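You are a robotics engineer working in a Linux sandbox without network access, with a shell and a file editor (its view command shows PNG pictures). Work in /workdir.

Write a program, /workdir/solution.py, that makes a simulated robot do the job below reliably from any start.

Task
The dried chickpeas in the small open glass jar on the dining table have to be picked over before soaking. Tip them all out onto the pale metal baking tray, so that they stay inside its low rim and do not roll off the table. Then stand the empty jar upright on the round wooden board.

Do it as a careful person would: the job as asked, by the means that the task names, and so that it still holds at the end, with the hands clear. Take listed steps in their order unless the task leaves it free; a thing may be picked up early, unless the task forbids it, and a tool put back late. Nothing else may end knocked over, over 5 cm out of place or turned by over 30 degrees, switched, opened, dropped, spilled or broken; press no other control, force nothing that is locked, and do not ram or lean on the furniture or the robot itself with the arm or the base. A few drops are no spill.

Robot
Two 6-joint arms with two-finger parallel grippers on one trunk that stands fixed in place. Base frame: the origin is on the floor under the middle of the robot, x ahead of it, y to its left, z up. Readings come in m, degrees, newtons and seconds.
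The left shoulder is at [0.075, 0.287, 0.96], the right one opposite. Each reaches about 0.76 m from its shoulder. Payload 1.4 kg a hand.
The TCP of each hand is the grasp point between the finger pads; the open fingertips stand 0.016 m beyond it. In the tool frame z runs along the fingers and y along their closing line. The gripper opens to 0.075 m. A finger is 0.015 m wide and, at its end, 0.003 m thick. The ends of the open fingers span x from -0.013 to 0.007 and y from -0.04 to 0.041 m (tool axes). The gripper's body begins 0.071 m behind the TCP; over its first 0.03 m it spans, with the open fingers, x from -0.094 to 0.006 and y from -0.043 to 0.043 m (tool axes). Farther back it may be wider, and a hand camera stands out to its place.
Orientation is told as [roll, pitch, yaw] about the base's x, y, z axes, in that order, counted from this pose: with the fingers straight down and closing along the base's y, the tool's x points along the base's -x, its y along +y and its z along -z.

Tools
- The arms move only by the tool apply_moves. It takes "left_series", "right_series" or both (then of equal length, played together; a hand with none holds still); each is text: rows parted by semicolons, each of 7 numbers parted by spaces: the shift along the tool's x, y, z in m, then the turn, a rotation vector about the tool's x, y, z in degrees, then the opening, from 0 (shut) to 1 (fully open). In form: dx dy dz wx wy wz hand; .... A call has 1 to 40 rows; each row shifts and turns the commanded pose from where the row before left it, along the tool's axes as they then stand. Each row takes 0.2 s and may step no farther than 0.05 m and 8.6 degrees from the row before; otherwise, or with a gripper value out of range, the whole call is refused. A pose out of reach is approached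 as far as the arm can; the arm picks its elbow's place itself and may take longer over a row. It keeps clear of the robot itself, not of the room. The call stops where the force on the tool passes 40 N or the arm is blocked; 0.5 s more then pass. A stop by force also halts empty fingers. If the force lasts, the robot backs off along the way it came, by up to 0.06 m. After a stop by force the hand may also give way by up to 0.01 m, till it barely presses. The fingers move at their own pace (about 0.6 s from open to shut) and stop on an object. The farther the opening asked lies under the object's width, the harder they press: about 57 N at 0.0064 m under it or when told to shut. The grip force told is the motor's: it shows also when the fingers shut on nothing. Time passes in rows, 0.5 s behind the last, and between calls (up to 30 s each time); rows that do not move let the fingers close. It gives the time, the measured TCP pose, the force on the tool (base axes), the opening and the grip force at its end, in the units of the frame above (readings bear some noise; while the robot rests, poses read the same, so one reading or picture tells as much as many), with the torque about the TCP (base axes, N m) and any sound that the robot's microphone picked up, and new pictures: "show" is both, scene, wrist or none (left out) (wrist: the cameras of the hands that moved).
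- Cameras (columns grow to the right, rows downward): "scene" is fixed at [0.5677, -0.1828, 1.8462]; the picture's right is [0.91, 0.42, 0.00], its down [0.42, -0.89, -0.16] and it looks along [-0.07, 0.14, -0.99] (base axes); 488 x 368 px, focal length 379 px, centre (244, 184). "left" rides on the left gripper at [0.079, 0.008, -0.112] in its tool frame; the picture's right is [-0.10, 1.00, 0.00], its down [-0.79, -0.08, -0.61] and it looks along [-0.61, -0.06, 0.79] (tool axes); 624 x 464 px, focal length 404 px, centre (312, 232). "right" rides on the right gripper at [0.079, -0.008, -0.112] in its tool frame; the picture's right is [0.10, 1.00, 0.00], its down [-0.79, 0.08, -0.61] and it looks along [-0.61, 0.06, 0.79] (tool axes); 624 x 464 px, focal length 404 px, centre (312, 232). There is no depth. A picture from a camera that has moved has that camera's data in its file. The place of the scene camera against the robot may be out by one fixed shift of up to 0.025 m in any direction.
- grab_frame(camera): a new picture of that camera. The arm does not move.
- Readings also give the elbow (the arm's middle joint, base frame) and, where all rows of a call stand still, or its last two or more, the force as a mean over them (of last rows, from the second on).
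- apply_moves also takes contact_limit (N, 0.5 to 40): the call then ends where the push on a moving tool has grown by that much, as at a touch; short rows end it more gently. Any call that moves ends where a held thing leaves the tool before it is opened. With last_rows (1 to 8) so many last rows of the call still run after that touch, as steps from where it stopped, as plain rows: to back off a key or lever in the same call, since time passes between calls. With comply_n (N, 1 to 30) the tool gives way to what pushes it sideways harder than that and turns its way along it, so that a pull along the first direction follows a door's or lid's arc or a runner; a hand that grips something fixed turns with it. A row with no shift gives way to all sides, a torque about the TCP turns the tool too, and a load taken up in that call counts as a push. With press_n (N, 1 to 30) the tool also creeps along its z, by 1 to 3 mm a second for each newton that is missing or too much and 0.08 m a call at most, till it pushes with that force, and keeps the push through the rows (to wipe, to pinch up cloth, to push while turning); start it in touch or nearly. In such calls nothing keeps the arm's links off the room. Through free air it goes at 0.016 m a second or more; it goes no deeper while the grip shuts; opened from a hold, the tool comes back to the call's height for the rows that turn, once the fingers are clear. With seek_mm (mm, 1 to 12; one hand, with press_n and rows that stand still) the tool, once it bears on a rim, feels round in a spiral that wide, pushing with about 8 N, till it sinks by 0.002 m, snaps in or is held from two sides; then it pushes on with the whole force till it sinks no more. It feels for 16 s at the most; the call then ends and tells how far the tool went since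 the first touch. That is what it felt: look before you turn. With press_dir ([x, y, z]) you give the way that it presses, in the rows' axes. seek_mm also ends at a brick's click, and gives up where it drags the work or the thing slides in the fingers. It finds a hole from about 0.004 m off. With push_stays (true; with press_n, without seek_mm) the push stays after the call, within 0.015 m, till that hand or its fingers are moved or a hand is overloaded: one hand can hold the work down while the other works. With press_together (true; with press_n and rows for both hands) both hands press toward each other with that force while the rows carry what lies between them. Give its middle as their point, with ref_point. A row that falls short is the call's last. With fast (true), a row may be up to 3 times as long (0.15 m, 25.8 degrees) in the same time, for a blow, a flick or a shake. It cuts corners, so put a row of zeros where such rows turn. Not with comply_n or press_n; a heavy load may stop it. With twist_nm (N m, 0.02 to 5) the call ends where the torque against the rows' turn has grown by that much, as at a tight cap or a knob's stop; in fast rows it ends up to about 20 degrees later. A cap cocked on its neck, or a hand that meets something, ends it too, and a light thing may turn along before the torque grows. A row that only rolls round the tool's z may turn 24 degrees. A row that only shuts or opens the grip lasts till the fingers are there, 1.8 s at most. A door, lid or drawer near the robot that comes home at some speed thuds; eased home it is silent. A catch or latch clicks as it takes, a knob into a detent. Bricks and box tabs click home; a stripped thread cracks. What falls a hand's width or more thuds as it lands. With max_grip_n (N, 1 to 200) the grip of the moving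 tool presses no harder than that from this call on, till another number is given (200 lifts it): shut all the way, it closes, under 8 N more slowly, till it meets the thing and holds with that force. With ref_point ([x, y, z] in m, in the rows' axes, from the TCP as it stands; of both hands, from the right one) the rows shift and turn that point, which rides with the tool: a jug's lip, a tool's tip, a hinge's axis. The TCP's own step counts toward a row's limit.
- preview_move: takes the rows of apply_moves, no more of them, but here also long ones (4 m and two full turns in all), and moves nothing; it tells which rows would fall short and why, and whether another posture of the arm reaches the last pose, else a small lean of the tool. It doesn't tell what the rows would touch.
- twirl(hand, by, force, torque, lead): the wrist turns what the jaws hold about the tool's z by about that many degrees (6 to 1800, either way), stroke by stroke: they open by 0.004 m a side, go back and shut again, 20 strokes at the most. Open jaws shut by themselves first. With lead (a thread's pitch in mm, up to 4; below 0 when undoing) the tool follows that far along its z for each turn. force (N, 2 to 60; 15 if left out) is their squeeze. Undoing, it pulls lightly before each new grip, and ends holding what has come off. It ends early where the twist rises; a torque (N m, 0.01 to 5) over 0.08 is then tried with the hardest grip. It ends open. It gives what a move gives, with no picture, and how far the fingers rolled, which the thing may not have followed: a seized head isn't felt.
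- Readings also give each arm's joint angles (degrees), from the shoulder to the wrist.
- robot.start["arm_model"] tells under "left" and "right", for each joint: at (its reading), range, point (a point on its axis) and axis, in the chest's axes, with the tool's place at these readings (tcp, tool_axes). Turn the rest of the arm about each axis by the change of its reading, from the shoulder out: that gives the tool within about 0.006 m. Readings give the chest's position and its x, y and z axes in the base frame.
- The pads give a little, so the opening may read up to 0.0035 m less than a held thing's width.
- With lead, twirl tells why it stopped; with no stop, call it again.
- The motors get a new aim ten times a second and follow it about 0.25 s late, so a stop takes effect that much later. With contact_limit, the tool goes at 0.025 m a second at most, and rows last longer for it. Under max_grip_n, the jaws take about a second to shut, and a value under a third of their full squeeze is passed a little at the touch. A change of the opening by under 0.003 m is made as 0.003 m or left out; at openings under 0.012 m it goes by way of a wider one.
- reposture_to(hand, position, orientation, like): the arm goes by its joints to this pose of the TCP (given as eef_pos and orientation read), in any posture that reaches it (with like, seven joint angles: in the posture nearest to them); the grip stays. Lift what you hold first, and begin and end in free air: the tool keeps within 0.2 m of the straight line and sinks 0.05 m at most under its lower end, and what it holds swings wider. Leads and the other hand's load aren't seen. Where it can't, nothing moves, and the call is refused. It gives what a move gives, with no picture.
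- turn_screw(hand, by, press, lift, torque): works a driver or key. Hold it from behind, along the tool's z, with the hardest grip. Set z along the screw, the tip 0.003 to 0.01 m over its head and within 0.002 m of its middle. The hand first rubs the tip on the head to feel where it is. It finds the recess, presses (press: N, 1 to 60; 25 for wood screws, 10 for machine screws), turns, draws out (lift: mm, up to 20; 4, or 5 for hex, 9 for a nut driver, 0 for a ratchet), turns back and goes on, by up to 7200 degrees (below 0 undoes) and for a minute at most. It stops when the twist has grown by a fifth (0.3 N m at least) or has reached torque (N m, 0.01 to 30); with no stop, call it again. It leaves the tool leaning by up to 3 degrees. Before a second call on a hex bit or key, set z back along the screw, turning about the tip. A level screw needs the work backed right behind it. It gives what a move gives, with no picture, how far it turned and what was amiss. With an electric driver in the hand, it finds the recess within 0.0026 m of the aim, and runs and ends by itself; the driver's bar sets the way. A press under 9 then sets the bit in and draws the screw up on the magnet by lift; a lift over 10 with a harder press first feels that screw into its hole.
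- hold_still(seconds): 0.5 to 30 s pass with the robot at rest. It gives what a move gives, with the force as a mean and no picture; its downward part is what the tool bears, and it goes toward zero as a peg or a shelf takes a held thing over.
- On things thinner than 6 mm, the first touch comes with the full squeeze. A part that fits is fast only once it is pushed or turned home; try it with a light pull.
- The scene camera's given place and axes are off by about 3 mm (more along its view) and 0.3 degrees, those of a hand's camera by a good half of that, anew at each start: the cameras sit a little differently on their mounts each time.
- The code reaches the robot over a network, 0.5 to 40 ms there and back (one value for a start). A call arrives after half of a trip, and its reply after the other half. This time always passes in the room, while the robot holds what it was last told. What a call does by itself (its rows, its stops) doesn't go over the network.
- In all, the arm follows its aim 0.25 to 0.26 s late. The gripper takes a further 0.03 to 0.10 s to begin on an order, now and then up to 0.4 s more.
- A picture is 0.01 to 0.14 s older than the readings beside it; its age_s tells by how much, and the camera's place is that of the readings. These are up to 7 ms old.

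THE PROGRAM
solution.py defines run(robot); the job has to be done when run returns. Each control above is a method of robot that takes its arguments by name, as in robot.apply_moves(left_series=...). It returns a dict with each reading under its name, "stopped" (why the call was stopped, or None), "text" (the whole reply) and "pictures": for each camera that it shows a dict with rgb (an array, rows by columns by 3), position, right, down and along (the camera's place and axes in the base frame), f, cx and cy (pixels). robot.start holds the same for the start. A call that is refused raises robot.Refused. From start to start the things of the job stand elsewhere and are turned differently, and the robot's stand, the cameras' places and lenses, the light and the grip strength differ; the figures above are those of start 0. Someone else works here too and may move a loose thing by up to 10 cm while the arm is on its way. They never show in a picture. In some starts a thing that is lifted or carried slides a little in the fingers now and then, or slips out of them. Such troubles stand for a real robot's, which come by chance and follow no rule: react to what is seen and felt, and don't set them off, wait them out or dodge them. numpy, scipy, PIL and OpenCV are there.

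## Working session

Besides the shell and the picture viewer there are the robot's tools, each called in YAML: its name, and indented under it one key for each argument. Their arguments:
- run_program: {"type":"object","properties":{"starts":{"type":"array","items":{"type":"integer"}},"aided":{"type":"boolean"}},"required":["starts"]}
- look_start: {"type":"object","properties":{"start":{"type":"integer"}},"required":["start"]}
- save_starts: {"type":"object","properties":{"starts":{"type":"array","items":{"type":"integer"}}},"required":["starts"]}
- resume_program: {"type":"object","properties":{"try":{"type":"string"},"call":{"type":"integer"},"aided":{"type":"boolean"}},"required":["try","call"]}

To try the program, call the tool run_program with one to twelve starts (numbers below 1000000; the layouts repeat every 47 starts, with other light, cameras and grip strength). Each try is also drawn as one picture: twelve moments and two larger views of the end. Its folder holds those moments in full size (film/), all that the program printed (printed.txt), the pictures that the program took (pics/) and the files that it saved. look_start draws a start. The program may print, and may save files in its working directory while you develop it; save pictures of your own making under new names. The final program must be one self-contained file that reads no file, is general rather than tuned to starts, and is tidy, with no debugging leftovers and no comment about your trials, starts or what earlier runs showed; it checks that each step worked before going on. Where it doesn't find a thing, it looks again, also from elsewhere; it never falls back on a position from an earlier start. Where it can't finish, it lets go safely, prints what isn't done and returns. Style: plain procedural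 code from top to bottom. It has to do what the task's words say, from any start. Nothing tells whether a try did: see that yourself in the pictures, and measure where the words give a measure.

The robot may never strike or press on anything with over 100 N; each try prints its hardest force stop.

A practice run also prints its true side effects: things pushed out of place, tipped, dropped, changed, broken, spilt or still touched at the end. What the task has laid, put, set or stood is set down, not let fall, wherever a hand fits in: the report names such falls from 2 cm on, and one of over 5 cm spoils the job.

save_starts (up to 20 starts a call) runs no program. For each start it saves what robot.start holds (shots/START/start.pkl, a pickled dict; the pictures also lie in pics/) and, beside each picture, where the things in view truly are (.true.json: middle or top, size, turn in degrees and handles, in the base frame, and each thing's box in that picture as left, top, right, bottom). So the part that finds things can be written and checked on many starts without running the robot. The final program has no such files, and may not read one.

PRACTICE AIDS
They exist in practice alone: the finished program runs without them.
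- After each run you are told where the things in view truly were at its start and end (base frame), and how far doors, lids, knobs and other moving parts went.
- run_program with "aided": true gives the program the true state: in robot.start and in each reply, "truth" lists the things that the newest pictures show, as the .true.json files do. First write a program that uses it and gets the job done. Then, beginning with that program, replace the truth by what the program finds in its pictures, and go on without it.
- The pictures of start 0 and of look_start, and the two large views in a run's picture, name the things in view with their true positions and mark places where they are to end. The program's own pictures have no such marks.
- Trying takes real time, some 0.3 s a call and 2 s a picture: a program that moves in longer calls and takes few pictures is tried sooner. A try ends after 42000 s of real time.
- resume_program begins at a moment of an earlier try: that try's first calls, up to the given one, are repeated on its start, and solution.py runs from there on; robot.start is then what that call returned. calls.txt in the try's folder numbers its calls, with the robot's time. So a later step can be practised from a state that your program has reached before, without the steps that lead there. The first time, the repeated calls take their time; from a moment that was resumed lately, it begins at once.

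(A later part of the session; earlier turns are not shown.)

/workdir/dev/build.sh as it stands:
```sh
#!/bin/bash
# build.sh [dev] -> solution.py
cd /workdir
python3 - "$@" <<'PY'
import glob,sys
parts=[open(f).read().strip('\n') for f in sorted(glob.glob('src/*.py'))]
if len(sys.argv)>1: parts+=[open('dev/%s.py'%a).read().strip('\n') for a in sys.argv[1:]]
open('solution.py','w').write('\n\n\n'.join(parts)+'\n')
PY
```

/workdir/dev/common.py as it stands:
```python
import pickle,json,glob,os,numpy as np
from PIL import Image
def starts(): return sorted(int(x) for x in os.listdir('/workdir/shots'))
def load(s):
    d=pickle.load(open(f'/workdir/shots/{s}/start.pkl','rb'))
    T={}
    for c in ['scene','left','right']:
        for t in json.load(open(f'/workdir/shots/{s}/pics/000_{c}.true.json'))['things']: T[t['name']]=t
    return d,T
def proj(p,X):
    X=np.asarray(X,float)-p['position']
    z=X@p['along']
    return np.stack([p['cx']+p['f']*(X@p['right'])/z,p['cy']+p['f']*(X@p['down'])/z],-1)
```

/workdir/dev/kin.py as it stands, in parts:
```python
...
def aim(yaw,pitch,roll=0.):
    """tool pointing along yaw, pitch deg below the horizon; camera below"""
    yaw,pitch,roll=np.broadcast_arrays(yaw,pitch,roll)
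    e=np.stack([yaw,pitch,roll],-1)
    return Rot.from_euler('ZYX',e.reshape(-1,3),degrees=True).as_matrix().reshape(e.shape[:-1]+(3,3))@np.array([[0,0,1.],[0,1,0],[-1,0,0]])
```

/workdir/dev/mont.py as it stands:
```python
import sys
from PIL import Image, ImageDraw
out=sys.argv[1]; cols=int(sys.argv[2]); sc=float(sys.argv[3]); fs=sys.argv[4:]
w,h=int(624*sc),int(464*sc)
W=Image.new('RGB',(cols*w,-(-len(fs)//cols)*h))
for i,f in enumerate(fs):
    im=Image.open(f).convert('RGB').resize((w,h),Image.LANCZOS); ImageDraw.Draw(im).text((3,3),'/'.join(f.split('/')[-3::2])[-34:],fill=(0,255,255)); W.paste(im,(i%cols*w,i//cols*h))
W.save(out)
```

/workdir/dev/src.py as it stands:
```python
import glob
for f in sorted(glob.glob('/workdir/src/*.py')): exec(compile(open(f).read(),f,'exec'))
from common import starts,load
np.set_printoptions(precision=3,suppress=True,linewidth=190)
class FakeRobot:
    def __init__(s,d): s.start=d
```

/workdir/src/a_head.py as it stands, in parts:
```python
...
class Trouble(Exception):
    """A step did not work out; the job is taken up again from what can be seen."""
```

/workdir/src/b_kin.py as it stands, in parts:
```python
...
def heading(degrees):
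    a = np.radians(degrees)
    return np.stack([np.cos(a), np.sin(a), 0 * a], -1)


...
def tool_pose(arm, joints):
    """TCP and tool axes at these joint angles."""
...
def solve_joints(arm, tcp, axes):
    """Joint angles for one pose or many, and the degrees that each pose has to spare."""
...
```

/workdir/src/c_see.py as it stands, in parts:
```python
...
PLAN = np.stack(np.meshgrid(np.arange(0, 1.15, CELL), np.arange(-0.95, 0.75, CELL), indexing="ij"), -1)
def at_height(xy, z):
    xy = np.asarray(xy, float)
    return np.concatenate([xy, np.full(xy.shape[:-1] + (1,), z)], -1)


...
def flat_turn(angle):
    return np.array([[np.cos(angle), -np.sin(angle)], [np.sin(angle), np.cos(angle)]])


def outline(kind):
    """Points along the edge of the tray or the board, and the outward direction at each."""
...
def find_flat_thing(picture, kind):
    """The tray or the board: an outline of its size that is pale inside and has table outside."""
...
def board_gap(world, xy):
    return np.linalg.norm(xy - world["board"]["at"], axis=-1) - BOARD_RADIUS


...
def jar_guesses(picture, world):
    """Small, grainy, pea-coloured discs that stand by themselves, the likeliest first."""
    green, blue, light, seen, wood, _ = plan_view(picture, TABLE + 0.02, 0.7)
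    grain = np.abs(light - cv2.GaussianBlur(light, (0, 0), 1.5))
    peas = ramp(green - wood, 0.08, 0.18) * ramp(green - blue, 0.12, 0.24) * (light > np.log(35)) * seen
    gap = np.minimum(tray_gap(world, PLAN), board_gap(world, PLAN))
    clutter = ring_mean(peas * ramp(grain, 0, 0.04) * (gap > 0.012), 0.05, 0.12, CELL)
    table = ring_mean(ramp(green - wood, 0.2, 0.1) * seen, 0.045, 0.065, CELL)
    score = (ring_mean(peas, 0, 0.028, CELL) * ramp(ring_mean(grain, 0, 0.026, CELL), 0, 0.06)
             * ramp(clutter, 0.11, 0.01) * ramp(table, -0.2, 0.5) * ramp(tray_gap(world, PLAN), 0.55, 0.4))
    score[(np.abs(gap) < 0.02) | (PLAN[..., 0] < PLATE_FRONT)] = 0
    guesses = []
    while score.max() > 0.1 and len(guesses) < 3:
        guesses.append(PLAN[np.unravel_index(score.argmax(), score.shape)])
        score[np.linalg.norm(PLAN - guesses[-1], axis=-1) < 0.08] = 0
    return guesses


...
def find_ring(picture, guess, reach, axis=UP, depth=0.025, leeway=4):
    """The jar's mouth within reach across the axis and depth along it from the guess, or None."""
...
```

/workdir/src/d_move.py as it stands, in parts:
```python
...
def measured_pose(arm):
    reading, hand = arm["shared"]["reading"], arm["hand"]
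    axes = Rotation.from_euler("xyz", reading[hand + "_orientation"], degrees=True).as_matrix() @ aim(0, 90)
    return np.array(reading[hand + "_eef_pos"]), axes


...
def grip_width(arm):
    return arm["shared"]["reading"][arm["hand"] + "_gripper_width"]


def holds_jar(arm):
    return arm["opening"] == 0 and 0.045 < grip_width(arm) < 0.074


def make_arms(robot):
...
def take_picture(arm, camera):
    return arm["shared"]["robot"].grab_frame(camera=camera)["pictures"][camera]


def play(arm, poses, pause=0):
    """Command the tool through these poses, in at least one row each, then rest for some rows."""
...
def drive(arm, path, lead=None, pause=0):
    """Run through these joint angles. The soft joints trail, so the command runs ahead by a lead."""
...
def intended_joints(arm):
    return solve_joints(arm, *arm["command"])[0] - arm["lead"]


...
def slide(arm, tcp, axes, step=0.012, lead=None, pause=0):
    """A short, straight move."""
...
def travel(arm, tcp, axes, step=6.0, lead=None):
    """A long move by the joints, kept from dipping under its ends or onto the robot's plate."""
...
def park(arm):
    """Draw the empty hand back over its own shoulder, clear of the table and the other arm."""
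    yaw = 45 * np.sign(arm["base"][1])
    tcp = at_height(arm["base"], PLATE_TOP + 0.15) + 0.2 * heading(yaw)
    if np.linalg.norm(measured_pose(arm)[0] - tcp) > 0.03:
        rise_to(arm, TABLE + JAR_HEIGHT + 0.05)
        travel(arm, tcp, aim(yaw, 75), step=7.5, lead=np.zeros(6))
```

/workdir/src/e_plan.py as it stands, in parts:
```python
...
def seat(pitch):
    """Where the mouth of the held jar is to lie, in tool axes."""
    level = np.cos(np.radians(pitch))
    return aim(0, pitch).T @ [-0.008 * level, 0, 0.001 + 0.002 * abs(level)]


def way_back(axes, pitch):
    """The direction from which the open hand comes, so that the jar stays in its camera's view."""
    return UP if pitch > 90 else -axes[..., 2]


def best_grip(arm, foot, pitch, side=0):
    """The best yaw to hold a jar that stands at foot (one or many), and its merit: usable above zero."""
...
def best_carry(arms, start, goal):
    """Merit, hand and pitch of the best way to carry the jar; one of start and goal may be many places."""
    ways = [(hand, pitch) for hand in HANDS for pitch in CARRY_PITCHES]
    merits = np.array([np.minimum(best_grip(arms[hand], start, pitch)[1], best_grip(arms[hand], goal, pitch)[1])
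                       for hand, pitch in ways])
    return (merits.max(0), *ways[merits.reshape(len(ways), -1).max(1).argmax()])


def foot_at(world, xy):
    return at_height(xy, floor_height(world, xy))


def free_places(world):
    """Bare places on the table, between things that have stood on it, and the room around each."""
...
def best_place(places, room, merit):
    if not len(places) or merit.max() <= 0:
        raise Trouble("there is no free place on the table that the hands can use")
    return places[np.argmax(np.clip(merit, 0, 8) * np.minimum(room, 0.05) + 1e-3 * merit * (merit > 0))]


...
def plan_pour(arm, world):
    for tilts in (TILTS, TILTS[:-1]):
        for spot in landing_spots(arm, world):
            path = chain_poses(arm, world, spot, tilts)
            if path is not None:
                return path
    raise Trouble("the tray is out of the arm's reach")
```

```bash
cd /workdir && cat > src/f_job.py <<'EOF'


# ---------------------------------------------------------------- the steps of the job

def note_table(world, centre, edge):
    """Whatever has stood somewhere shows that there is table under it."""
    world["table"].append(centre + edge)


def look_at(arm, world, kinds):
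    """Find the tray or the board anew in the scene camera; gives the picture and how far they have moved."""
    picture, moved = take_picture(arm, "scene"), 0
    for kind in kinds:
        found = find_flat_thing(picture, kind)
        if found:
            edge = outline(kind)[0] @ flat_turn(found["yaw"]).T
            if kind in world:
                swing = abs(np.sin(found["yaw"] - world[kind]["yaw"])) * TRAY_HALF[0]
                moved = max(moved, np.linalg.norm(found["at"] - world[kind]["at"]) + swing)
            world[kind] = found
            note_table(world, found["at"], edge)
    return picture, moved


def survey(arms, world):
    """With the arms out of the way, find the tray, the board and, if its place is not known, the jar."""
    for arm in arms.values():
        park(arm)
    picture, _ = look_at(arms["right"], world, ("tray", "board"))
    if "tray" not in world or "board" not in world:
        raise Trouble("the tray or the board is not to be seen")
    if world["jar"] is None:
        guesses = jar_guesses(picture, world)
        if not guesses:
            raise Trouble("the jar is not to be seen")
        world["jar"] = guesses[0]
        note_table(world, world["jar"], JAR_RADIUS * heading(np.arange(0, 360, 30))[:, :2])


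def check_hold(arm):
    """Make sure that the jar is still in the fingers, and measure where it sits in them."""
    if not holds_jar(arm):
        raise Trouble("the jar is not in the fingers")
    tcp, axes = measured_pose(arm)
    ring = find_ring(take_picture(arm, arm["hand"]), tcp + axes @ arm["mouth"], 0.012,
                     axes @ arm["jar_axis"], 0.015)
    if ring:
        arm["mouth"] = axes.T @ (ring["centre"] - tcp)
    print("   held", ring and (1000 * arm["mouth"], axes.T @ ring["axis"], arm["jar_axis"], ring["support"]))


def pick_up(arm, world, pitch):
    """Close in on the jar's neck, guided by the hand camera, and lift the jar a little."""
    foot = foot_at(world, world["jar"])
    axes = aim(best_grip(arm, foot, pitch)[0], pitch)
    back, offset = way_back(axes, pitch), axes @ seat(pitch)
    mouth = foot + JAR_HEIGHT * UP
    travel(arm, mouth - offset + HOVER * back, axes)
    for distance in (HOVER, 0.035, 0, 0, 0, 0):
        ring = find_ring(take_picture(arm, arm["hand"]), mouth, 0.12 if distance else 0.025)
        print("   ring", ring)
        if ring is None and distance == HOVER:
            world["jar"] = None
            raise Trouble("the jar is not where it was expected")
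        if ring:
            mouth = ring["centre"]
        moved = np.linalg.norm(mouth[:2] - world["jar"])
        if moved > 0.04:
            world["jar"] = mouth[:2]
            raise Trouble("the jar has been moved")
        tcp, now = measured_pose(arm)
        miss = mouth - now @ seat(pitch) - tcp
        print("   miss", 1000 * miss)
        if not distance and np.linalg.norm(miss * [1, 1, 1.6]) < 0.0035:
            break
        slide(arm, mouth - offset + (0.035 if distance == HOVER else 0) * back, axes, lead=lag(arm))
    world["jar"] = mouth[:2]
    note_table(world, world["jar"], JAR_RADIUS * heading(np.arange(0, 360, 30))[:, :2])

    tcp, now = measured_pose(arm)
    arm.update(opening=0, pitch=pitch, mouth=now.T @ (mouth - tcp), jar_axis=now.T @ UP)
    play(arm, [], pause=3)
    if not 0.05 < grip_width(arm) < 0.06:
        let_go(arm)
        raise Trouble("the fingers missed the jar's neck")
    slide(arm, mouth - offset + CARRY_HEIGHT * UP, axes)
    check_hold(arm)
    slide(arm, mouth - offset + CARRY_HEIGHT * UP, axes, lead=lag(arm))


def let_go(arm):
    arm["opening"] = 1
    play(arm, [], pause=3)
    tcp, axes = tool_pose(arm, intended_joints(arm))
    slide(arm, tcp + HOVER * way_back(axes, arm["pitch"]), axes, step=0.015)


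def wrist_side(arm):
    return -np.sign(intended_joints(arm)[5] * arm["sign"][2])


def carry_over(arm, foot):
    """Bring the upright jar low over this place; gives the pose in which it would stand there."""
    axes = aim(best_grip(arm, foot, arm["pitch"], wrist_side(arm))[0], arm["pitch"])
    tcp = foot + JAR_HEIGHT * UP - axes @ arm["mouth"]
    travel(arm, tcp + CARRY_HEIGHT * UP, axes, step=4)
    return tcp, axes


def set_down(arm, world, tcp, axes):
    """Lower the jar till the arm stops following, let go, and see that the jar stands."""
    slide(arm, tcp + 0.018 * UP, axes, step=0.008, lead=lag(arm))
    trail = measured_pose(arm)[0][2] - tcp[2] - 0.018
    for height in np.arange(0.013, -0.04, -0.005):
        slide(arm, tcp + height * UP, axes, step=0.004)
        held_up = measured_pose(arm)[0][2] - tcp[2] - height - trail
        print("   lower", height, held_up)
        if held_up > 0.009:
            break
    slide(arm, tcp + (height + 0.5 * held_up) * UP, axes)
    tcp, axes = measured_pose(arm)
    mouth = tcp + axes @ arm["mouth"]
    world["jar"] = mouth[:2]
    let_go(arm)
    ring = find_ring(take_picture(arm, arm["hand"]), mouth, 0.04)
    print("   stands", ring, mouth)
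    if ring:
        world["jar"] = ring["centre"][:2]


def carry(arms, world, goal, on_board):
    _, hand, pitch = best_carry(arms, foot_at(world, world["jar"]), goal)
    arm = arms[hand]
    print("carry", hand, pitch, goal)
    pick_up(arm, world, pitch)
    pose = carry_over(arm, goal)
    if on_board and look_at(arm, world, ("board",))[1] > 0.02:
        pose = carry_over(arm, foot_at(world, world["board"]["at"]))
    check_hold(arm)
    set_down(arm, world, *pose)


def follow_tilts(arm, path, rows):
    for joints in path:
        start = intended_joints(arm)
        drive(arm, np.linspace(start, joints, rows + 1)[1:], lead=(arm["lead"] + lag(arm)) / 2)
        if not holds_jar(arm):
            raise Trouble("the jar is not in the fingers")


def pour(arm, world):
    """Tip the held jar slowly over the tray till it is empty, and turn it upright again."""
    for _ in range(3):
        path = plan_pour(arm, world)
        travel(arm, *tool_pose(arm, path[0]), step=4)
        if look_at(arm, world, ("tray",))[1] < 0.015:
            break
    check_hold(arm)
    follow_tilts(arm, path[2:9:2], 4)
    check_hold(arm)
    follow_tilts(arm, path[9:], 5)
    play(arm, [], pause=4)
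    check_hold(arm)
    world["emptied"] = True
    drive(arm, [solve_joints(arm, tcp + 0.015 * UP, axes)[0] for tcp, axes in
                (tool_pose(arm, q) for q in path[::-1])])


def empty_jar(arms, world):
    arm, foot = arms["right"], foot_at(world, world["jar"])
    if best_grip(arm, foot, POUR_PITCH)[1] < 3:
        places, room = free_places(world)
        merit = np.minimum(best_carry(arms, foot, places)[0], best_grip(arm, places, POUR_PITCH)[1] - 3)
        carry(arms, world, best_place(places, room, merit), False)
        return
    pick_up(arm, world, POUR_PITCH)
    pour(arm, world)
    places, room = free_places(world)
    places, room = np.vstack([places, foot]), np.append(room, 0.05)
    merit = np.minimum(best_grip(arm, places, POUR_PITCH, wrist_side(arm))[1],
                       best_carry(arms, places, foot_at(world, world["board"]["at"]))[0])
    pose = carry_over(arm, best_place(places, room, merit))
    check_hold(arm)
    set_down(arm, world, *pose)


def run(robot):
    arms = make_arms(robot)
    world = {"jar": None, "emptied": False, "table": []}
    for _ in range(8):
        try:
            survey(arms, world)
            print("world", world["jar"], world["tray"], world["board"])
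            if not world["emptied"]:
                empty_jar(arms, world)
            elif board_gap(world, world["jar"]) > -0.09:
                carry(arms, world, foot_at(world, world["board"]["at"]), True)
            else:
                print("Done: the chickpeas lie on the tray and the empty jar stands on the board.")
                return
        except (Trouble, robot.Refused) as trouble:
            print("Trouble:", trouble)
            if any(arm["opening"] == 0 for arm in arms.values()):
                return
EOF
cat > dev/log.py <<'EOF'
# ---- development only
import pickle, time, traceback
np.set_printoptions(precision=4, suppress=True, linewidth=200)
_run = run
LOG = []


class Proxy:
    def __init__(self, robot):
        self.r, self.start, self.Refused, self.n = robot, robot.start, robot.Refused, 0

    def __getattr__(self, name):
        def call(**kw):
            r = getattr(self.r, name)(**kw)
            self.n += 1
            small = {k: v for k, v in r.items() if k != "pictures"}
            small["pictures"] = {c: {k: v for k, v in p.items() if k != "rgb"} for c, p in (r.get("pictures") or {}).items()}
            LOG.append((name, kw, small))
            msg = "[%d] %s" % (self.n, name if name != "apply_moves" else "")
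            for h in HANDS:
                if h + "_series" in kw:
                    rows = kw[h + "_series"].count(";") + 1
                    msg += " t %.1f %s x%d at %s w %.4f gf %.0f F %s" % (r["clock"], h, rows, np.array(r[h + "_eef_pos"]), r[h + "_gripper_width"], r[h + "_gripper_force"], r[h + "_ft_force"])
            if name == "grab_frame":
                msg += " " + kw["camera"]
                t = r.get("truth")
                if isinstance(t, dict):
                    t = t.get("things", t)
                for x in t or []:
                    if "jar" in x["name"]:
                        msg += " TRUE jar %s" % x["centre"]
            if r.get("stopped"):
                msg += " STOPPED " + str(r["stopped"])
            for k in r:
                if "sound" in k and r[k]:
                    msg += " SOUND " + str(r[k])
            print(msg)
            return r
        return call


def run(robot):
    t = time.process_time()
    try:
        _run(Proxy(robot))
    except Exception:
        traceback.print_exc()
        print("CRASH")
    print("cpu %.1f" % (time.process_time() - t))
    pickle.dump(LOG, open("log.pkl", "wb"))
EOF
python3 - <<'EOF'
import re
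p='/workdir/src/c_see.py'; s=open(p).read()
s=s.replace('''    score[(np.abs(gap) < 0.02) | (PLAN[..., 0] < PLATE_FRONT)] = 0
''','''    score[gap < 0] *= 0.4
    score[(np.abs(gap) < 0.02) | (PLAN[..., 0] < PLATE_FRONT)] = 0
''')
open(p,'w').write(s)
EOF
dev/build.sh log && cd dev && python3 - <<'EOF'
from src import *
d,T=load(7); arms=make_arms(FakeRobot(d)); R=arms['right']
for off in (105,-105):
    foot=np.array([.44,-.06,TABLE]); yaw=32+off; ax=aim(yaw,POUR_PITCH); R['command']=(foot+.1*UP,ax); print(off,intended_joints(R),wrist_side(R))
for h in HANDS:
    a=arms[h]; yaw=45*np.sign(a['base'][1]); tcp=at_height(a['base'],PLATE_TOP+.15)+.2*heading(yaw); print(h,solve_joints(a,tcp,aim(yaw,75)))
import glob,json
for s in range(47):
    d,T=load(s); print(s,[(k,np.round(v['centre'],2).tolist()) for k,v in T.items() if k not in('jelly jar','baking tray','round serving board')],end='; ')
EOF
```

```text
105 [ 53.985  57.293  79.187  56.402 151.21  -75.374] 1.0
-105 [10.542 56.703 80.324 54.918 28.676 76.443] -1.0
right (array([-45.001, -17.97 , 105.084,  77.886,  90.   ,  -0.001]), np.float64(10.113662429390956))
left (array([-44.987, -17.96 , 105.075,  77.884,  90.003,   0.012]), np.float64(10.11572248791461))
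0 []; 1 []; 2 []; 3 []; 4 []; 5 [('far table leaf', [0.38, 0.44, 0.72])]; 6 []; 7 []; 8 []; 9 [('far table leaf', [0.38, 0.44, 0.72])]; 10 []; 11 [('far table leaf', [0.38, 0.44, 0.72])]; 12 []; 13 []; 14 []; 15 []; 16 []; 17 [('far table leaf', [0.41, 0.4, 0.72])]; 18 []; 19 []; 20 []; 21 [('far table leaf', [0.38, 0.51, 0.72])]; 22 []; 23 []; 24 []; 25 [('far table leaf', [0.38, 0.44, 0.72])]; 26 []; 27 []; 28 [('far table leaf', [0.41, 0.4, 0.72])]; 29 [('far table leaf', [0.41, 0.4, 0.72])]; 30 []; 31 [('far table leaf', [0.34, 0.4, 0.72]), ('wicker flower vase', [0.44, 0.58, 0.92])]; 32 [('far table leaf', [0.34, 0.4, 0.72])]; 33 [('far table leaf', [0.38, 0.44, 0.72])]; 34 [('far table leaf', [0.38, 0.44, 0.72])]; 35 []; 36 [('far table leaf', [0.34, 0.4, 0.72])]; 37 [('far table leaf', [0.41, 0.4, 0.72])]; 38 []; 39 [('far table leaf', [0.38, 0.44, 0.72])]; 40 []; 41 []; 42 []; 43 []; 44 [('wicker flower vase', [0.72, 0.15, 0.92])]; 45 [('far table leaf', [0.41, 0.47, 0.72])]; 46 []; 
```

```bash
cd /workdir && python3 - <<'EOF'
p='/workdir/src/d_move.py'; s=open(p).read()
s=s.replace("yaw = 45 * np.sign(arm[\"base\"][1])","yaw = 10 * np.sign(arm[\"base\"][1])").replace("PLATE_TOP + 0.15) + 0.2 * heading(yaw)","PLATE_TOP + 0.22) + 0.2 * heading(yaw)").replace("aim(yaw, 75), step=7.5","aim(yaw, 65), step=7.5")
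open(p,'w').write(s)
EOF
dev/build.sh log && cd dev && python3 - <<'EOF'
from src import *
d,T=load(7); arms=make_arms(FakeRobot(d)); a=arms['left']; print(a['range'])
for r in (.18,.2,.23):
  for pitch in (55,65,75):
    print(r,pitch,solve_joints(a,at_height(a['base'],PLATE_TOP+.22)+r*heading(10),aim(10,pitch)))
EOF
```

```text
[[-148.  173.]
 [ -88.  118.]
 [   2.  175.]
 [ -88.   88.]
 [   2.  178.]
 [-118.  118.]]
0.18 55 (array([ -9.979, -33.073, 100.135,  77.937,  90.012,   0.017]), np.float64(10.062616053795239))
0.18 65 (array([ -9.983, -24.118,  92.7  ,  86.418,  90.007,   0.016]), np.float64(1.5818780230146388))
0.18 75 (array([ -9.986, -15.432,  85.773,  94.659,  90.004,   0.014]), np.float64(-6.658563300982934))
0.2 55 (array([ -9.982, -29.53 ,  98.96 ,  75.57 ,  90.01 ,   0.015]), np.float64(12.429744397041944))
0.2 65 (array([ -9.985, -20.451,  90.795,  84.656,  90.006,   0.014]), np.float64(3.343576066268099))
0.2 75 (array([ -9.987, -11.566,  83.032,  93.534,  90.003,   0.012]), np.float64(-5.534285393233887))
0.23 55 (array([ -9.985, -24.025,  96.542,  72.482,  90.009,   0.012]), np.float64(15.517598713736248))
0.23 65 (array([ -9.987, -14.762,  87.237,  82.524,  90.005,   0.012]), np.float64(5.47554951551686))
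0.23 75 (array([-9.989, -5.54 , 78.108, 92.431, 90.003,  0.011]), np.float64(-4.4314196401525265))
```

```bash
cd /workdir && sed -i 's/aim(yaw, 65), step=7.5/aim(yaw, 55), step=7.5/' src/d_move.py && dev/build.sh log && grep -n "def park" -A8 solution.py
```

```text
480:def park(arm):
481-    """Draw the empty hand back over its own shoulder, clear of the table and the other arm."""
482-    yaw = 10 * np.sign(arm["base"][1])
483-    tcp = at_height(arm["base"], PLATE_TOP + 0.22) + 0.2 * heading(yaw)
484-    if np.linalg.norm(measured_pose(arm)[0] - tcp) > 0.03:
485-        rise_to(arm, TABLE + JAR_HEIGHT + 0.05)
486-        travel(arm, tcp, aim(yaw, 55), step=7.5, lead=np.zeros(6))
487-
488-
```

run_program:
  starts: [0,2]
  aided: true

```text
start 0: the program ran to its end; ended at 97 s after 83 calls; force stops 0; side effects: none; picture: runs/006_start0/film.png
truly, at the start (base frame, m): jelly jar middle [0.523, -0.089, 0.8], turned -144.0 degrees; baking tray middle [0.742, -0.149, 0.764], turned 45.0 degrees; round serving board middle [0.509, 0.198, 0.763], turned 45.0 degrees
truly, at the end (base frame, m): jelly jar middle [0.506, 0.204, 0.816], turned -125.0 degrees; baking tray middle [0.742, -0.149, 0.764], turned 45.0 degrees; round serving board middle [0.509, 0.198, 0.763], turned 45.0 degrees; wicker flower vase middle [0.506, 0.583, 0.919], turned 45.0 degrees
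truly, parts that move: far table leaf slides from 0 (shut) to 300 (open) mm: 0 at the start, 0 to 0 on the way, 0 at the end; near table leaf slides from 0 (shut) to 300 (open) mm: 0 at the start, 0 to 0 on the way, 0 at the end
0.0540 gf 57 F [-4.7, 3.1, -4.0]
[64] grab_frame left TRUE jar [0.517, -0.074, 0.814]
   held (array([-0.085 ,  1.1957, -4.0636]), array([-0.6803,  0.0276, -0.7324]), array([-0.6374, -0.0013, -0.7705]), np.float64(0.75))
[65]  t 78.4 left x1 at [ 0.5349 -0.0847  0.8728] w 0.0540 gf 57 F [8.0, -7.4, -3.3]
[66]  t 82.0 left x15 at [0.5074 0.2061 0.8982] w 0.0540 gf 57 F [6.3, -1.9, -1.3]
[67] grab_frame scene TRUE jar [0.498, 0.205, 0.858]
[68] grab_frame left TRUE jar [0.498, 0.205, 0.858]
   held None
[69]  t 83.2 left x3 at [0.5079 0.2068 0.8864] w 0.0540 gf 57 F [-3.5, -0.4, -0.2]
[70]  t 84.2 left x2 at [0.508  0.2082 0.8816] w 0.0540 gf 57 F [-0.4, -0.7, 0.5]
   lower 0.013 0.0002000000000000838
[71]  t 85.1 left x2 at [0.5086 0.2082 0.8764] w 0.0540 gf 56 F [-0.3, -0.2, 0.6]
   lower 0.008 -1.0408340855860843e-17
[72]  t 86.0 left x2 at [0.509  0.2079 0.8718] w 0.0540 gf 57 F [0.5, -1.1, 0.8]
   lower 0.003000000000000001 0.00040000000000005136
[73]  t 86.9 left x2 at [0.5084 0.2079 0.8666] w 0.0540 gf 57 F [-2.9, 1.0, 1.2]
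   lower -0.0019999999999999983 0.00020000000000006818
[74]  t 87.8 left x2 at [0.509  0.2083 0.8621] w 0.0540 gf 57 F [0.9, -0.7, 2.0]
   lower -0.0069999999999999975 0.0007000000000000079
[75]  t 88.7 left x2 at [0.51   0.2081 0.8576] w 0.0540 gf 57 F [-0.3, -0.7, 0.7]
   lower -0.011999999999999995 0.001200000000000057
[76]  t 89.7 left x2 at [0.512  0.2079 0.8574] w 0.0540 gf 57 F [-0.7, -0.1, 3.6]
   lower -0.016999999999999994 0.006000000000000078
[77]  t 90.6 left x2 at [0.5158 0.2066 0.8574] w 0.0540 gf 57 F [-1.8, 1.0, 6.6]
   lower -0.022 0.011000000000000083
[78]  t 91.3 left x1 at [0.5162 0.2067 0.8579] w 0.0540 gf 56 F [-2.3, 0.3, 1.2]
[79]  t 92.6 left x3 at [0.5161 0.2064 0.8578] w 0.0750 gf 0 F [-1.4, -0.2, 1.5]
[80]  t 94.3 left x6 at [0.4592 0.2181 0.921 ] w 0.0750 gf 0 F [6.2, -0.9, -0.5]
[81] grab_frame left TRUE jar [0.506, 0.204, 0.816]
   stands {'centre': array([0.5068, 0.2057, 0.861 ]), 'axis': array([-0.0101, -0.0171,  0.9998]), 'support': np.float64(0.7222222222222222)} [0.5138 0.2084 0.8609]
[82]  t 97.1 left x10 at [0.2582 0.3339 1.1075] w 0.0750 gf 0 F [-1.2, -1.3, -5.1]
[83] grab_frame scene TRUE jar [0.506, 0.204, 0.816]
world [0.5068 0.2057] {'at': array([ 0.7352, -0.1346]), 'yaw': np.float64(0.7850848678803232), 'score': np.float32(1.0)} {'at': array([0.504, 0.21 ]), 'yaw': np.float64(0.0), 'score': np.float32(1.0)}
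Done: the chickpeas lie on the tray and the empty jar stands on the board.
cpu 5.1

start 2: the program ran to its end; ended at 95 s after 76 calls; force stops 0; side effects: none; picture: runs/006_start2/film.png
truly, at the start (base frame, m): jelly jar middle [0.372, -0.043, 0.8], turned -115.0 degrees; baking tray middle [0.636, -0.113, 0.764], turned 45.0 degrees; round serving board middle [0.403, 0.233, 0.763], turned 45.0 degrees
truly, at the end (base frame, m): jelly jar middle [0.407, 0.22, 0.816], turned -81.0 degrees; baking tray middle [0.636, -0.113, 0.764], turned 45.0 degrees; round serving board middle [0.403, 0.233, 0.763], turned 45.0 degrees; wicker flower vase middle [0.4, 0.618, 0.919], turned 45.0 degrees
 F [-9.1, 10.7, -4.2]
[58] grab_frame left TRUE jar [0.382, -0.049, 0.82]
   held (array([ 1.3948, -2.0567,  2.5055]), array([-0.222 , -0.0009, -0.975 ]), array([-0.1736, -0.0017, -0.9848]), np.float64(0.6111111111111112))
[59]  t 77.5 left x1 at [ 0.3884 -0.0491  0.8786] w 0.0534 gf 53 F [0.7, -1.5, -2.6]
[60]  t 80.7 left x13 at [0.4084 0.2223 0.9022] w 0.0534 gf 53 F [-0.2, -1.2, -1.1]
[61] grab_frame scene TRUE jar [0.406, 0.221, 0.858]
[62] grab_frame left TRUE jar [0.406, 0.221, 0.858]
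   held (array([ 2.5796, -1.6017,  2.1105]), array([-0.2329, -0.0018, -0.9725]), array([-0.1736, -0.0017, -0.9848]), np.float64(0.7777777777777778))
[63]  t 81.9 left x3 at [0.4054 0.2224 0.8828] w 0.0534 gf 54 F [3.9, -0.7, -0.9]
[64]  t 82.9 left x2 at [0.4061 0.2223 0.8794] w 0.0534 gf 54 F [1.8, -0.9, -0.4]
   lower 0.013 0.0015999999999999296
[65]  t 83.8 left x2 at [0.4061 0.2221 0.8765] w 0.0534 gf 53 F [3.9, -0.6, -0.2]
   lower 0.008 0.003699999999999915
[66]  t 84.7 left x2 at [0.407  0.2225 0.8734] w 0.0534 gf 53 F [0.3, -1.2, 0.8]
   lower 0.003000000000000001 0.005599999999999923
[67]  t 85.6 left x2 at [0.4067 0.222  0.8685] w 0.0534 gf 54 F [-2.6, 0.7, 0.1]
   lower -0.0019999999999999983 0.0057000000000000176
[68]  t 86.5 left x2 at [0.4071 0.2224 0.8631] w 0.0534 gf 53 F [0.9, 0.5, 0.6]
   lower -0.0069999999999999975 0.005299999999999945
[69]  t 87.5 left x2 at [0.4069 0.2225 0.8599] w 0.0534 gf 54 F [0.7, -1.8, 1.9]
   lower -0.011999999999999995 0.007099999999999962
[70]  t 88.4 left x2 at [0.4069 0.2224 0.8598] w 0.0534 gf 53 F [2.7, -1.4, 5.0]
   lower -0.016999999999999994 0.011999999999999972
[71]  t 89.1 left x1 at [0.4069 0.2224 0.86  ] w 0.0534 gf 54 F [0.0, -0.3, 2.9]
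[72]  t 90.4 left x3 at [0.4076 0.2222 0.8593] w 0.0750 gf 0 F [0.7, -1.3, 1.0]
[73]  t 92.4 left x7 at [0.3903 0.2262 0.9397] w 0.0750 gf 0 F [-0.9, -0.6, -2.0]
[74] grab_frame left TRUE jar [0.407, 0.22, 0.816]
   stands {'centre': array([0.4046, 0.2216, 0.8554]), 'axis': array([ 0.0438, -0.006 ,  0.999 ]), 'support': np.float64(1.0)} [0.4045 0.2213 0.8574]
[75]  t 94.8 left x9 at [0.2572 0.3348 1.1071] w 0.0750 gf 0 F [0.9, -2.1, -2.6]
[76] grab_frame scene TRUE jar [0.407, 0.22, 0.816]
world [0.4046 0.2216] {'at': array([ 0.635 , -0.1212]), 'yaw': np.float64(0.7861900045956794), 'score': np.float32(0.75)} {'at': array([0.4043, 0.2209]), 'yaw': np.float64(0.0), 'score': np.float32(0.9972853)}
Done: the chickpeas lie on the tray and the empty jar stands on the board.
cpu 4.3
```

View /workdir/runs/006_start0/film.png

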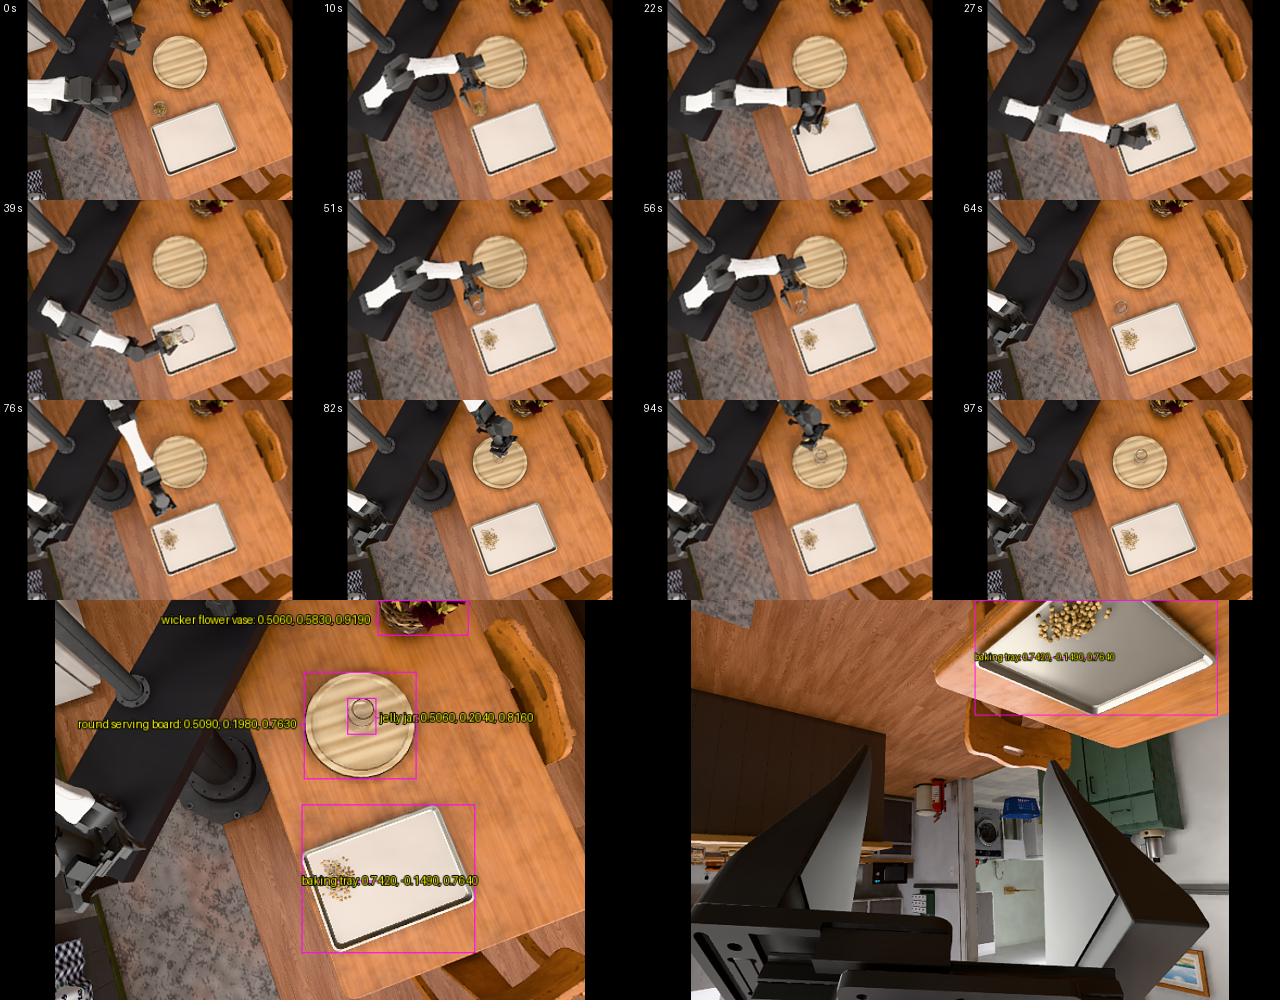

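```bash
cd /workdir && ls runs; cut -c1-230 runs/006_start0/printed.txt | sed 's/np.float64//g; s/array//g' | head -110
```

```text
004_start7
005_start7
006_start0
006_start2
[1]  t 2.1 right x8 at [ 0.257  -0.3357  1.1099] w 0.0750 gf 0 F [1.5, 2.6, 1.1]
[2]  t 4.9 left x11 at [0.2568 0.3339 1.1103] w 0.0750 gf 0 F [-0.1, -2.7, 0.5]
[3] grab_frame scene TRUE jar [0.523, -0.089, 0.8]
world [ 0.516 -0.07 ] {'at': ([ 0.7351, -0.1346]), 'yaw': (0.7845281033820418), 'score': np.float32(1.0)} {'at': ([0.5039, 0.2102]), 'yaw': (0.0), 'score': np.float32(1.0)}
[4]  t 9.9 right x21 at [ 0.5212 -0.0757  0.9321] w 0.0750 gf 0 F [-4.8, -8.2, 0.2]
[5] grab_frame right TRUE jar [0.523, -0.089, 0.8]
   ring {'centre': ([ 0.5293, -0.0893,  0.8524]), 'axis': ([0.0718, 0.1452, 0.9868]), 'support': (0.9444444444444444)}
   miss [ 13.2217 -18.4126 -82.5785]
[6]  t 11.8 right x5 at [ 0.5352 -0.0899  0.8901] w 0.0750 gf 0 F [-0.3, 1.1, 2.6]
[7] grab_frame right TRUE jar [0.523, -0.089, 0.8]
   ring {'centre': ([ 0.5314, -0.0861,  0.8487]), 'axis': ([0.0678, 0.1566, 0.9853]), 'support': (0.9027777777777778)}
   miss [  1.4112  -0.9651 -44.1272]
[8]  t 13.6 right x4 at [ 0.5358 -0.091   0.8468] w 0.0750 gf 0 F [0.2, 0.2, 2.6]
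[9] grab_frame right TRUE jar [0.523, -0.089, 0.8]
   ring {'centre': ([ 0.5351, -0.0796,  0.8472]), 'axis': ([0.0585, 0.1549, 0.9862]), 'support': (0.9166666666666666)}
   miss [ 4.5176  6.5752 -2.3474]
[10]  t 14.4 right x1 at [ 0.538  -0.0887  0.8395] w 0.0750 gf 0 F [-4.2, -6.6, 1.5]
[11] grab_frame right TRUE jar [0.523, -0.089, 0.8]
   ring {'centre': ([ 0.5361, -0.0781,  0.848 ]), 'axis': ([0.0687, 0.1462, 0.9869]), 'support': (0.875)}
   miss [3.2274 5.7315 5.7869]
[12]  t 15.3 right x1 at [ 0.5429 -0.0825  0.8474] w 0.0750 gf 0 F [-4.7, -8.0, 1.8]
[13] grab_frame right TRUE jar [0.523, -0.088, 0.8]
   ring {'centre': ([ 0.535 , -0.0778,  0.85  ]), 'axis': ([0.0706, 0.1346, 0.9884]), 'support': (0.9027777777777778)}
   miss [-2.7942 -0.1341 -0.1547]
[14]  t 16.8 right x3 at [ 0.5428 -0.0845  0.8546] w 0.0548 gf 57 F [-3.5, -5.4, 2.7]
[15]  t 18.1 right x4 at [ 0.5384 -0.0865  0.8668] w 0.0548 gf 56 F [2.5, 3.4, -5.7]
[16] grab_frame right TRUE jar [0.521, -0.087, 0.814]
   held (([-3.5516,  0.3294, -8.5631]), ([ 0.908 , -0.0086, -0.4189]), ([ 0.8846, -0.0057, -0.4664]), (0.9166666666666666))
[17]  t 19.1 right x1 at [ 0.5403 -0.0829  0.8846] w 0.0548 gf 57 F [6.1, 8.8, -5.0]
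[18]  t 21.6 right x7 at [ 0.6391 -0.1578  0.9096] w 0.0545 gf 57 F [12.4, 7.3, -2.5]
[19] grab_frame scene TRUE jar [0.636, -0.125, 0.879]
[20] grab_frame right TRUE jar [0.636, -0.125, 0.879]
   held (([-3.209 ,  0.9578, -7.9315]), ([ 0.9079, -0.0127, -0.4189]), ([ 0.8846, -0.0057, -0.4664]), (0.9305555555555556))
[21]  t 23.2 right x4 at [ 0.6582 -0.163   0.9007] w 0.0532 gf 49 F [-9.6, -3.9, -2.0]
[22]  t 24.6 right x4 at [ 0.6694 -0.1654  0.8645] w 0.0532 gf 50 F [-3.1, -1.6, -1.1]
[23]  t 26.0 right x4 at [ 0.6837 -0.1677  0.8263] w 0.0530 gf 48 F [7.0, 1.8, -1.6]
[24]  t 27.3 right x4 at [ 0.6863 -0.1738  0.8055] w 0.0530 gf 47 F [4.4, 0.9, -0.7]
[25] grab_frame right TRUE jar [0.706, -0.145, 0.829]
   held (([ -6.7675,   0.6473, -10.2863]), ([ 0.8026, -0.0569, -0.5938]), ([ 0.8846, -0.0057, -0.4664]), (0.7361111111111112))
[26]  t 29.0 right x5 at [ 0.6854 -0.1745  0.7984] w 0.0530 gf 47 F [0.1, 0.8, -0.4]
[27]  t 30.5 right x5 at [ 0.6768 -0.1745  0.7911] w 0.0530 gf 47 F [9.7, 1.2, -3.8]
[28]  t 32.0 right x5 at [ 0.6782 -0.1752  0.8181] w 0.0530 gf 47 F [7.9, 0.3, -4.7]
[29]  t 33.5 right x5 at [ 0.6786 -0.1754  0.8408] w 0.0530 gf 48 F [8.9, 0.7, -4.0]
[30]  t 35.0 right x5 at [ 0.6764 -0.1775  0.8615] w 0.0530 gf 46 F [11.1, 0.0, -6.1]
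[31]  t 36.6 right x5 at [ 0.6757 -0.1771  0.883 ] w 0.0530 gf 48 F [4.1, 1.2, -3.1]
[32]  t 38.1 right x5 at [ 0.6763 -0.1784  0.9083] w 0.0530 gf 47 F [-2.4, -0.1, 1.8]
[33]  t 39.4 right x4 at [ 0.6758 -0.1782  0.908 ] w 0.0530 gf 47 F [0.6, 0.1, 0.8]
[34] grab_frame right TRUE jar [0.66, -0.169, 0.968]
   held (([ -8.0133,   0.6088, -10.1137]), ([ 0.7745, -0.0593, -0.6297]), ([ 0.8846, -0.0057, -0.4664]), (0.7916666666666666))
[35]  t 45.2 right x26 at [ 0.6451 -0.1575  0.916 ] w 0.0530 gf 48 F [7.0, 3.7, -3.6]
[36]  t 47.4 right x7 at [ 0.5301 -0.0738  0.8906] w 0.0530 gf 47 F [0.8, 4.5, -1.5]
[37] grab_frame right TRUE jar [0.519, -0.07, 0.839]
   held (([-7.7549,  0.0052, -9.9867]), ([ 0.8061, -0.0836, -0.5858]), ([ 0.8846, -0.0057, -0.4664]), (0.8194444444444444))
[38]  t 48.6 right x3 at [ 0.526  -0.0789  0.8663] w 0.0530 gf 47 F [1.7, 1.1, -1.2]
[39]  t 49.5 right x2 at [ 0.5262 -0.08    0.8607] w 0.0530 gf 47 F [1.1, 3.4, -1.0]
   lower 0.013 -0.0005999999999999391
[40]  t 50.5 right x2 at [ 0.5257 -0.0797  0.8582] w 0.0530 gf 47 F [1.3, 3.2, -0.8]
   lower 0.008 0.0019000000000000024
[41]  t 51.5 right x2 at [ 0.5269 -0.0796  0.8575] w 0.0530 gf 47 F [-4.5, -5.4, 2.9]
   lower 0.003000000000000001 0.006200000000000079
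[42]  t 52.4 right x2 at [ 0.5273 -0.0777  0.8579] w 0.0530 gf 47 F [-3.7, -3.9, 4.4]
   lower -0.0019999999999999983 0.011600000000000034
[43]  t 53.1 right x1 at [ 0.5276 -0.0782  0.8582] w 0.0530 gf 48 F [-0.7, 0.2, 0.7]
[44]  t 54.4 right x3 at [ 0.528  -0.0775  0.8585] w 0.0750 gf 0 F [0.2, 0.9, 1.4]
[45]  t 56.1 right x6 at [ 0.527  -0.079   0.9346] w 0.0750 gf 0 F [-2.8, -5.8, -0.4]
[46] grab_frame right TRUE jar [0.526, -0.081, 0.8]
   stands {'centre': ([ 0.5318, -0.0819,  0.8502]), 'axis': ([0.0472, 0.1987, 0.9789]), 'support': (0.9166666666666666)} [ 0.5185 -0.0697  0.8558]
[47]  t 57.1 right x1 at [ 0.5268 -0.0795  0.9431] w 0.0750 gf 0 F [-2.1, -4.9, -1.3]
[48]  t 64.4 right x34 at [ 0.259  -0.3358  1.1116] w 0.0750 gf 0 F [0.6, -0.2, -2.0]
[49] grab_frame scene TRUE jar [0.526, -0.081, 0.8]
world [ 0.5318 -0.0819] {'at': ([ 0.7351, -0.1346]), 'yaw': (0.7848905164939511), 'score': np.float32(1.0)} {'at': ([0.5041, 0.21  ]), 'yaw': (0.0), 'score': np.float32(1.0)}
carry left 50.0 [0.5041 0.21   0.771 ]
[50]  t 68.8 left x18 at [ 0.489  -0.0464  0.9143] w 0.0750 gf 0 F [-8.4, 7.7, -1.7]
[51] grab_frame left TRUE jar [0.526, -0.081, 0.8]
   ring {'centre': ([ 0.5251, -0.0802,  0.8496]), 'axis': ([-0.0012, -0.0249,  0.9997]), 'support': (0.7361111111111112)}
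   miss [ 40.0626 -36.9796 -66.9509]
[52]  t 70.4 left x4 at [ 0.5125 -0.0684  0.8737] w 0.0750 gf 0 F [-5.1, 3.9, 0.7]
[53] grab_frame left TRUE jar [0.526, -0.081, 0.8]
   ring {'centre': ([ 0.5267, -0.0815,  0.8484]), 'axis': ([-0.0167, -0.0112,  0.9998]), 'support': (0.7083333333333334)}
   miss [ 18.1447 -16.3855 -27.5535]
[54]  t 72.1 left x4 at [ 0.5334 -0.0864  0.85  ] w 0.0750 gf 0 F [-6.7, 6.3, 0.4]
[55] grab_frame left TRUE jar [0.526, -0.081, 0.8]
   ring {'centre': ([ 0.5271, -0.0813,  0.8474]), 'axis': ([ 0.0073, -0.0457,  0.9989]), 'support': (0.6666666666666666)}
   miss [-2.3324  1.8526 -4.771 ]
[56]  t 73.0 left x1 at [ 0.5327 -0.0868  0.8471] w 0.0750 gf 0 F [-6.3, 4.9, 0.8]
[57] grab_frame left TRUE jar [0.526, -0.081, 0.8]
   ring {'centre': ([ 0.5273, -0.0811,  0.8469]), 'axis': ([ 0.0148, -0.0485,  0.9987]), 'support': (0.7222222222222222)}
   miss [-1.3964  2.4178 -2.4786]
[58]  t 73.8 left x1 at [ 0.5301 -0.0848  0.8426] w 0.0750 gf 0 F [4.3, -3.6, 1.9]
[59] grab_frame left TRUE jar [0.526, -0.081, 0.8]
   ring {'centre': ([ 0.5316, -0.0856,  0.8448]), 'axis': ([ 0.0492, -0.0745,  0.996 ]), 'support': (0.7638888888888888)}
   miss [ 5.5371 -3.9871 -0.0867]
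[60]  t 74.7 left x1 at [ 0.5343 -0.0861  0.8408] w 0.0750 gf 0 F [-11.7, 8.7, -0.3]
[61] grab_frame left TRUE jar [0.526, -0.081, 0.8]
   ring {'centre': ([ 0.5328, -0.0836,  0.8443]), 'axis': ([ 0.049 , -0.0764,  0.9959]), 'support': (0.7638888888888888)}
   miss [ 2.527  -0.6951  1.2046]
[62]  t 76.2 left x3 at [ 0.5366 -0.0869  0.8436] w 0.0540 gf 57 F [-4.4, 3.5, 0.6]
[63]  t 77.5 left x4 at [ 0.5293 -0.0803  0.8567] w 0.0540 gf 57 F [-4.7, 3.1, -4.0]
[64] grab_frame left TRUE jar [0.517, -0.074, 0.814]
   held (([-0.085 ,  1.1957, -4.0636]), ([-0.6803,  0.0276, -0.7324]), ([-0.6374, -0.0013, -0.7705]), (0.75))
[65]  t 78.4 left x1 at [ 0.5349 -0.0847  0.8728] w 0.0540 gf 57 F [8.0, -7.4, -3.3]
[66]  t 82.0 left x15 at [0.5074 0.2061 0.8982] w 0.0540 gf 57 F [6.3, -1.9, -1.3]
[67] grab_frame scene TRUE jar [0.498, 0.205, 0.858]
[68] grab_frame left TRUE jar [0.498, 0.205, 0.858]
   held None
[69]  t 83.2 left x3 at [0.5079 0.2068 0.8864] w 0.0540 gf 57 F [-3.5, -0.4, -0.2]
[70]  t 84.2 left x2 at [0.508  0.2082 0.8816] w 0.0540 gf 57 F [-0.4, -0.7, 0.5]
   lower 0.013 0.0002000000000000838
[71]  t 85.1 left x2 at [0.5086 0.2082 0.8764] w 0.0540 gf 56 F [-0.3, -0.2, 0.6]
   lower 0.008 -1.0408340855860843e-17
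```

```bash
cd /workdir && ls runs/006_start0/pics | grep png | tr '\n' ' '; python3 dev/mont.py /tmp/m.png 4 0.62 $(ls runs/006_start0/pics/*.png | grep -v scene | grep -v 000_ | sed -n '1p;3p;5,13p;16,21p' ) 
```

```text
000_left.png 000_right.png 000_scene.png 003_scene.png 005_right.png 008_right.png 010_right.png 012_right.png 015_right.png 018_right.png 022_scene.png 023_right.png 029_right.png 040_right.png 044_right.png 055_right.png 059_scene.png 061_left.png 064_left.png 066_left.png 068_left.png 070_left.png 072_left.png 076_left.png 080_scene.png 081_left.png 096_left.png 098_scene.png 
```

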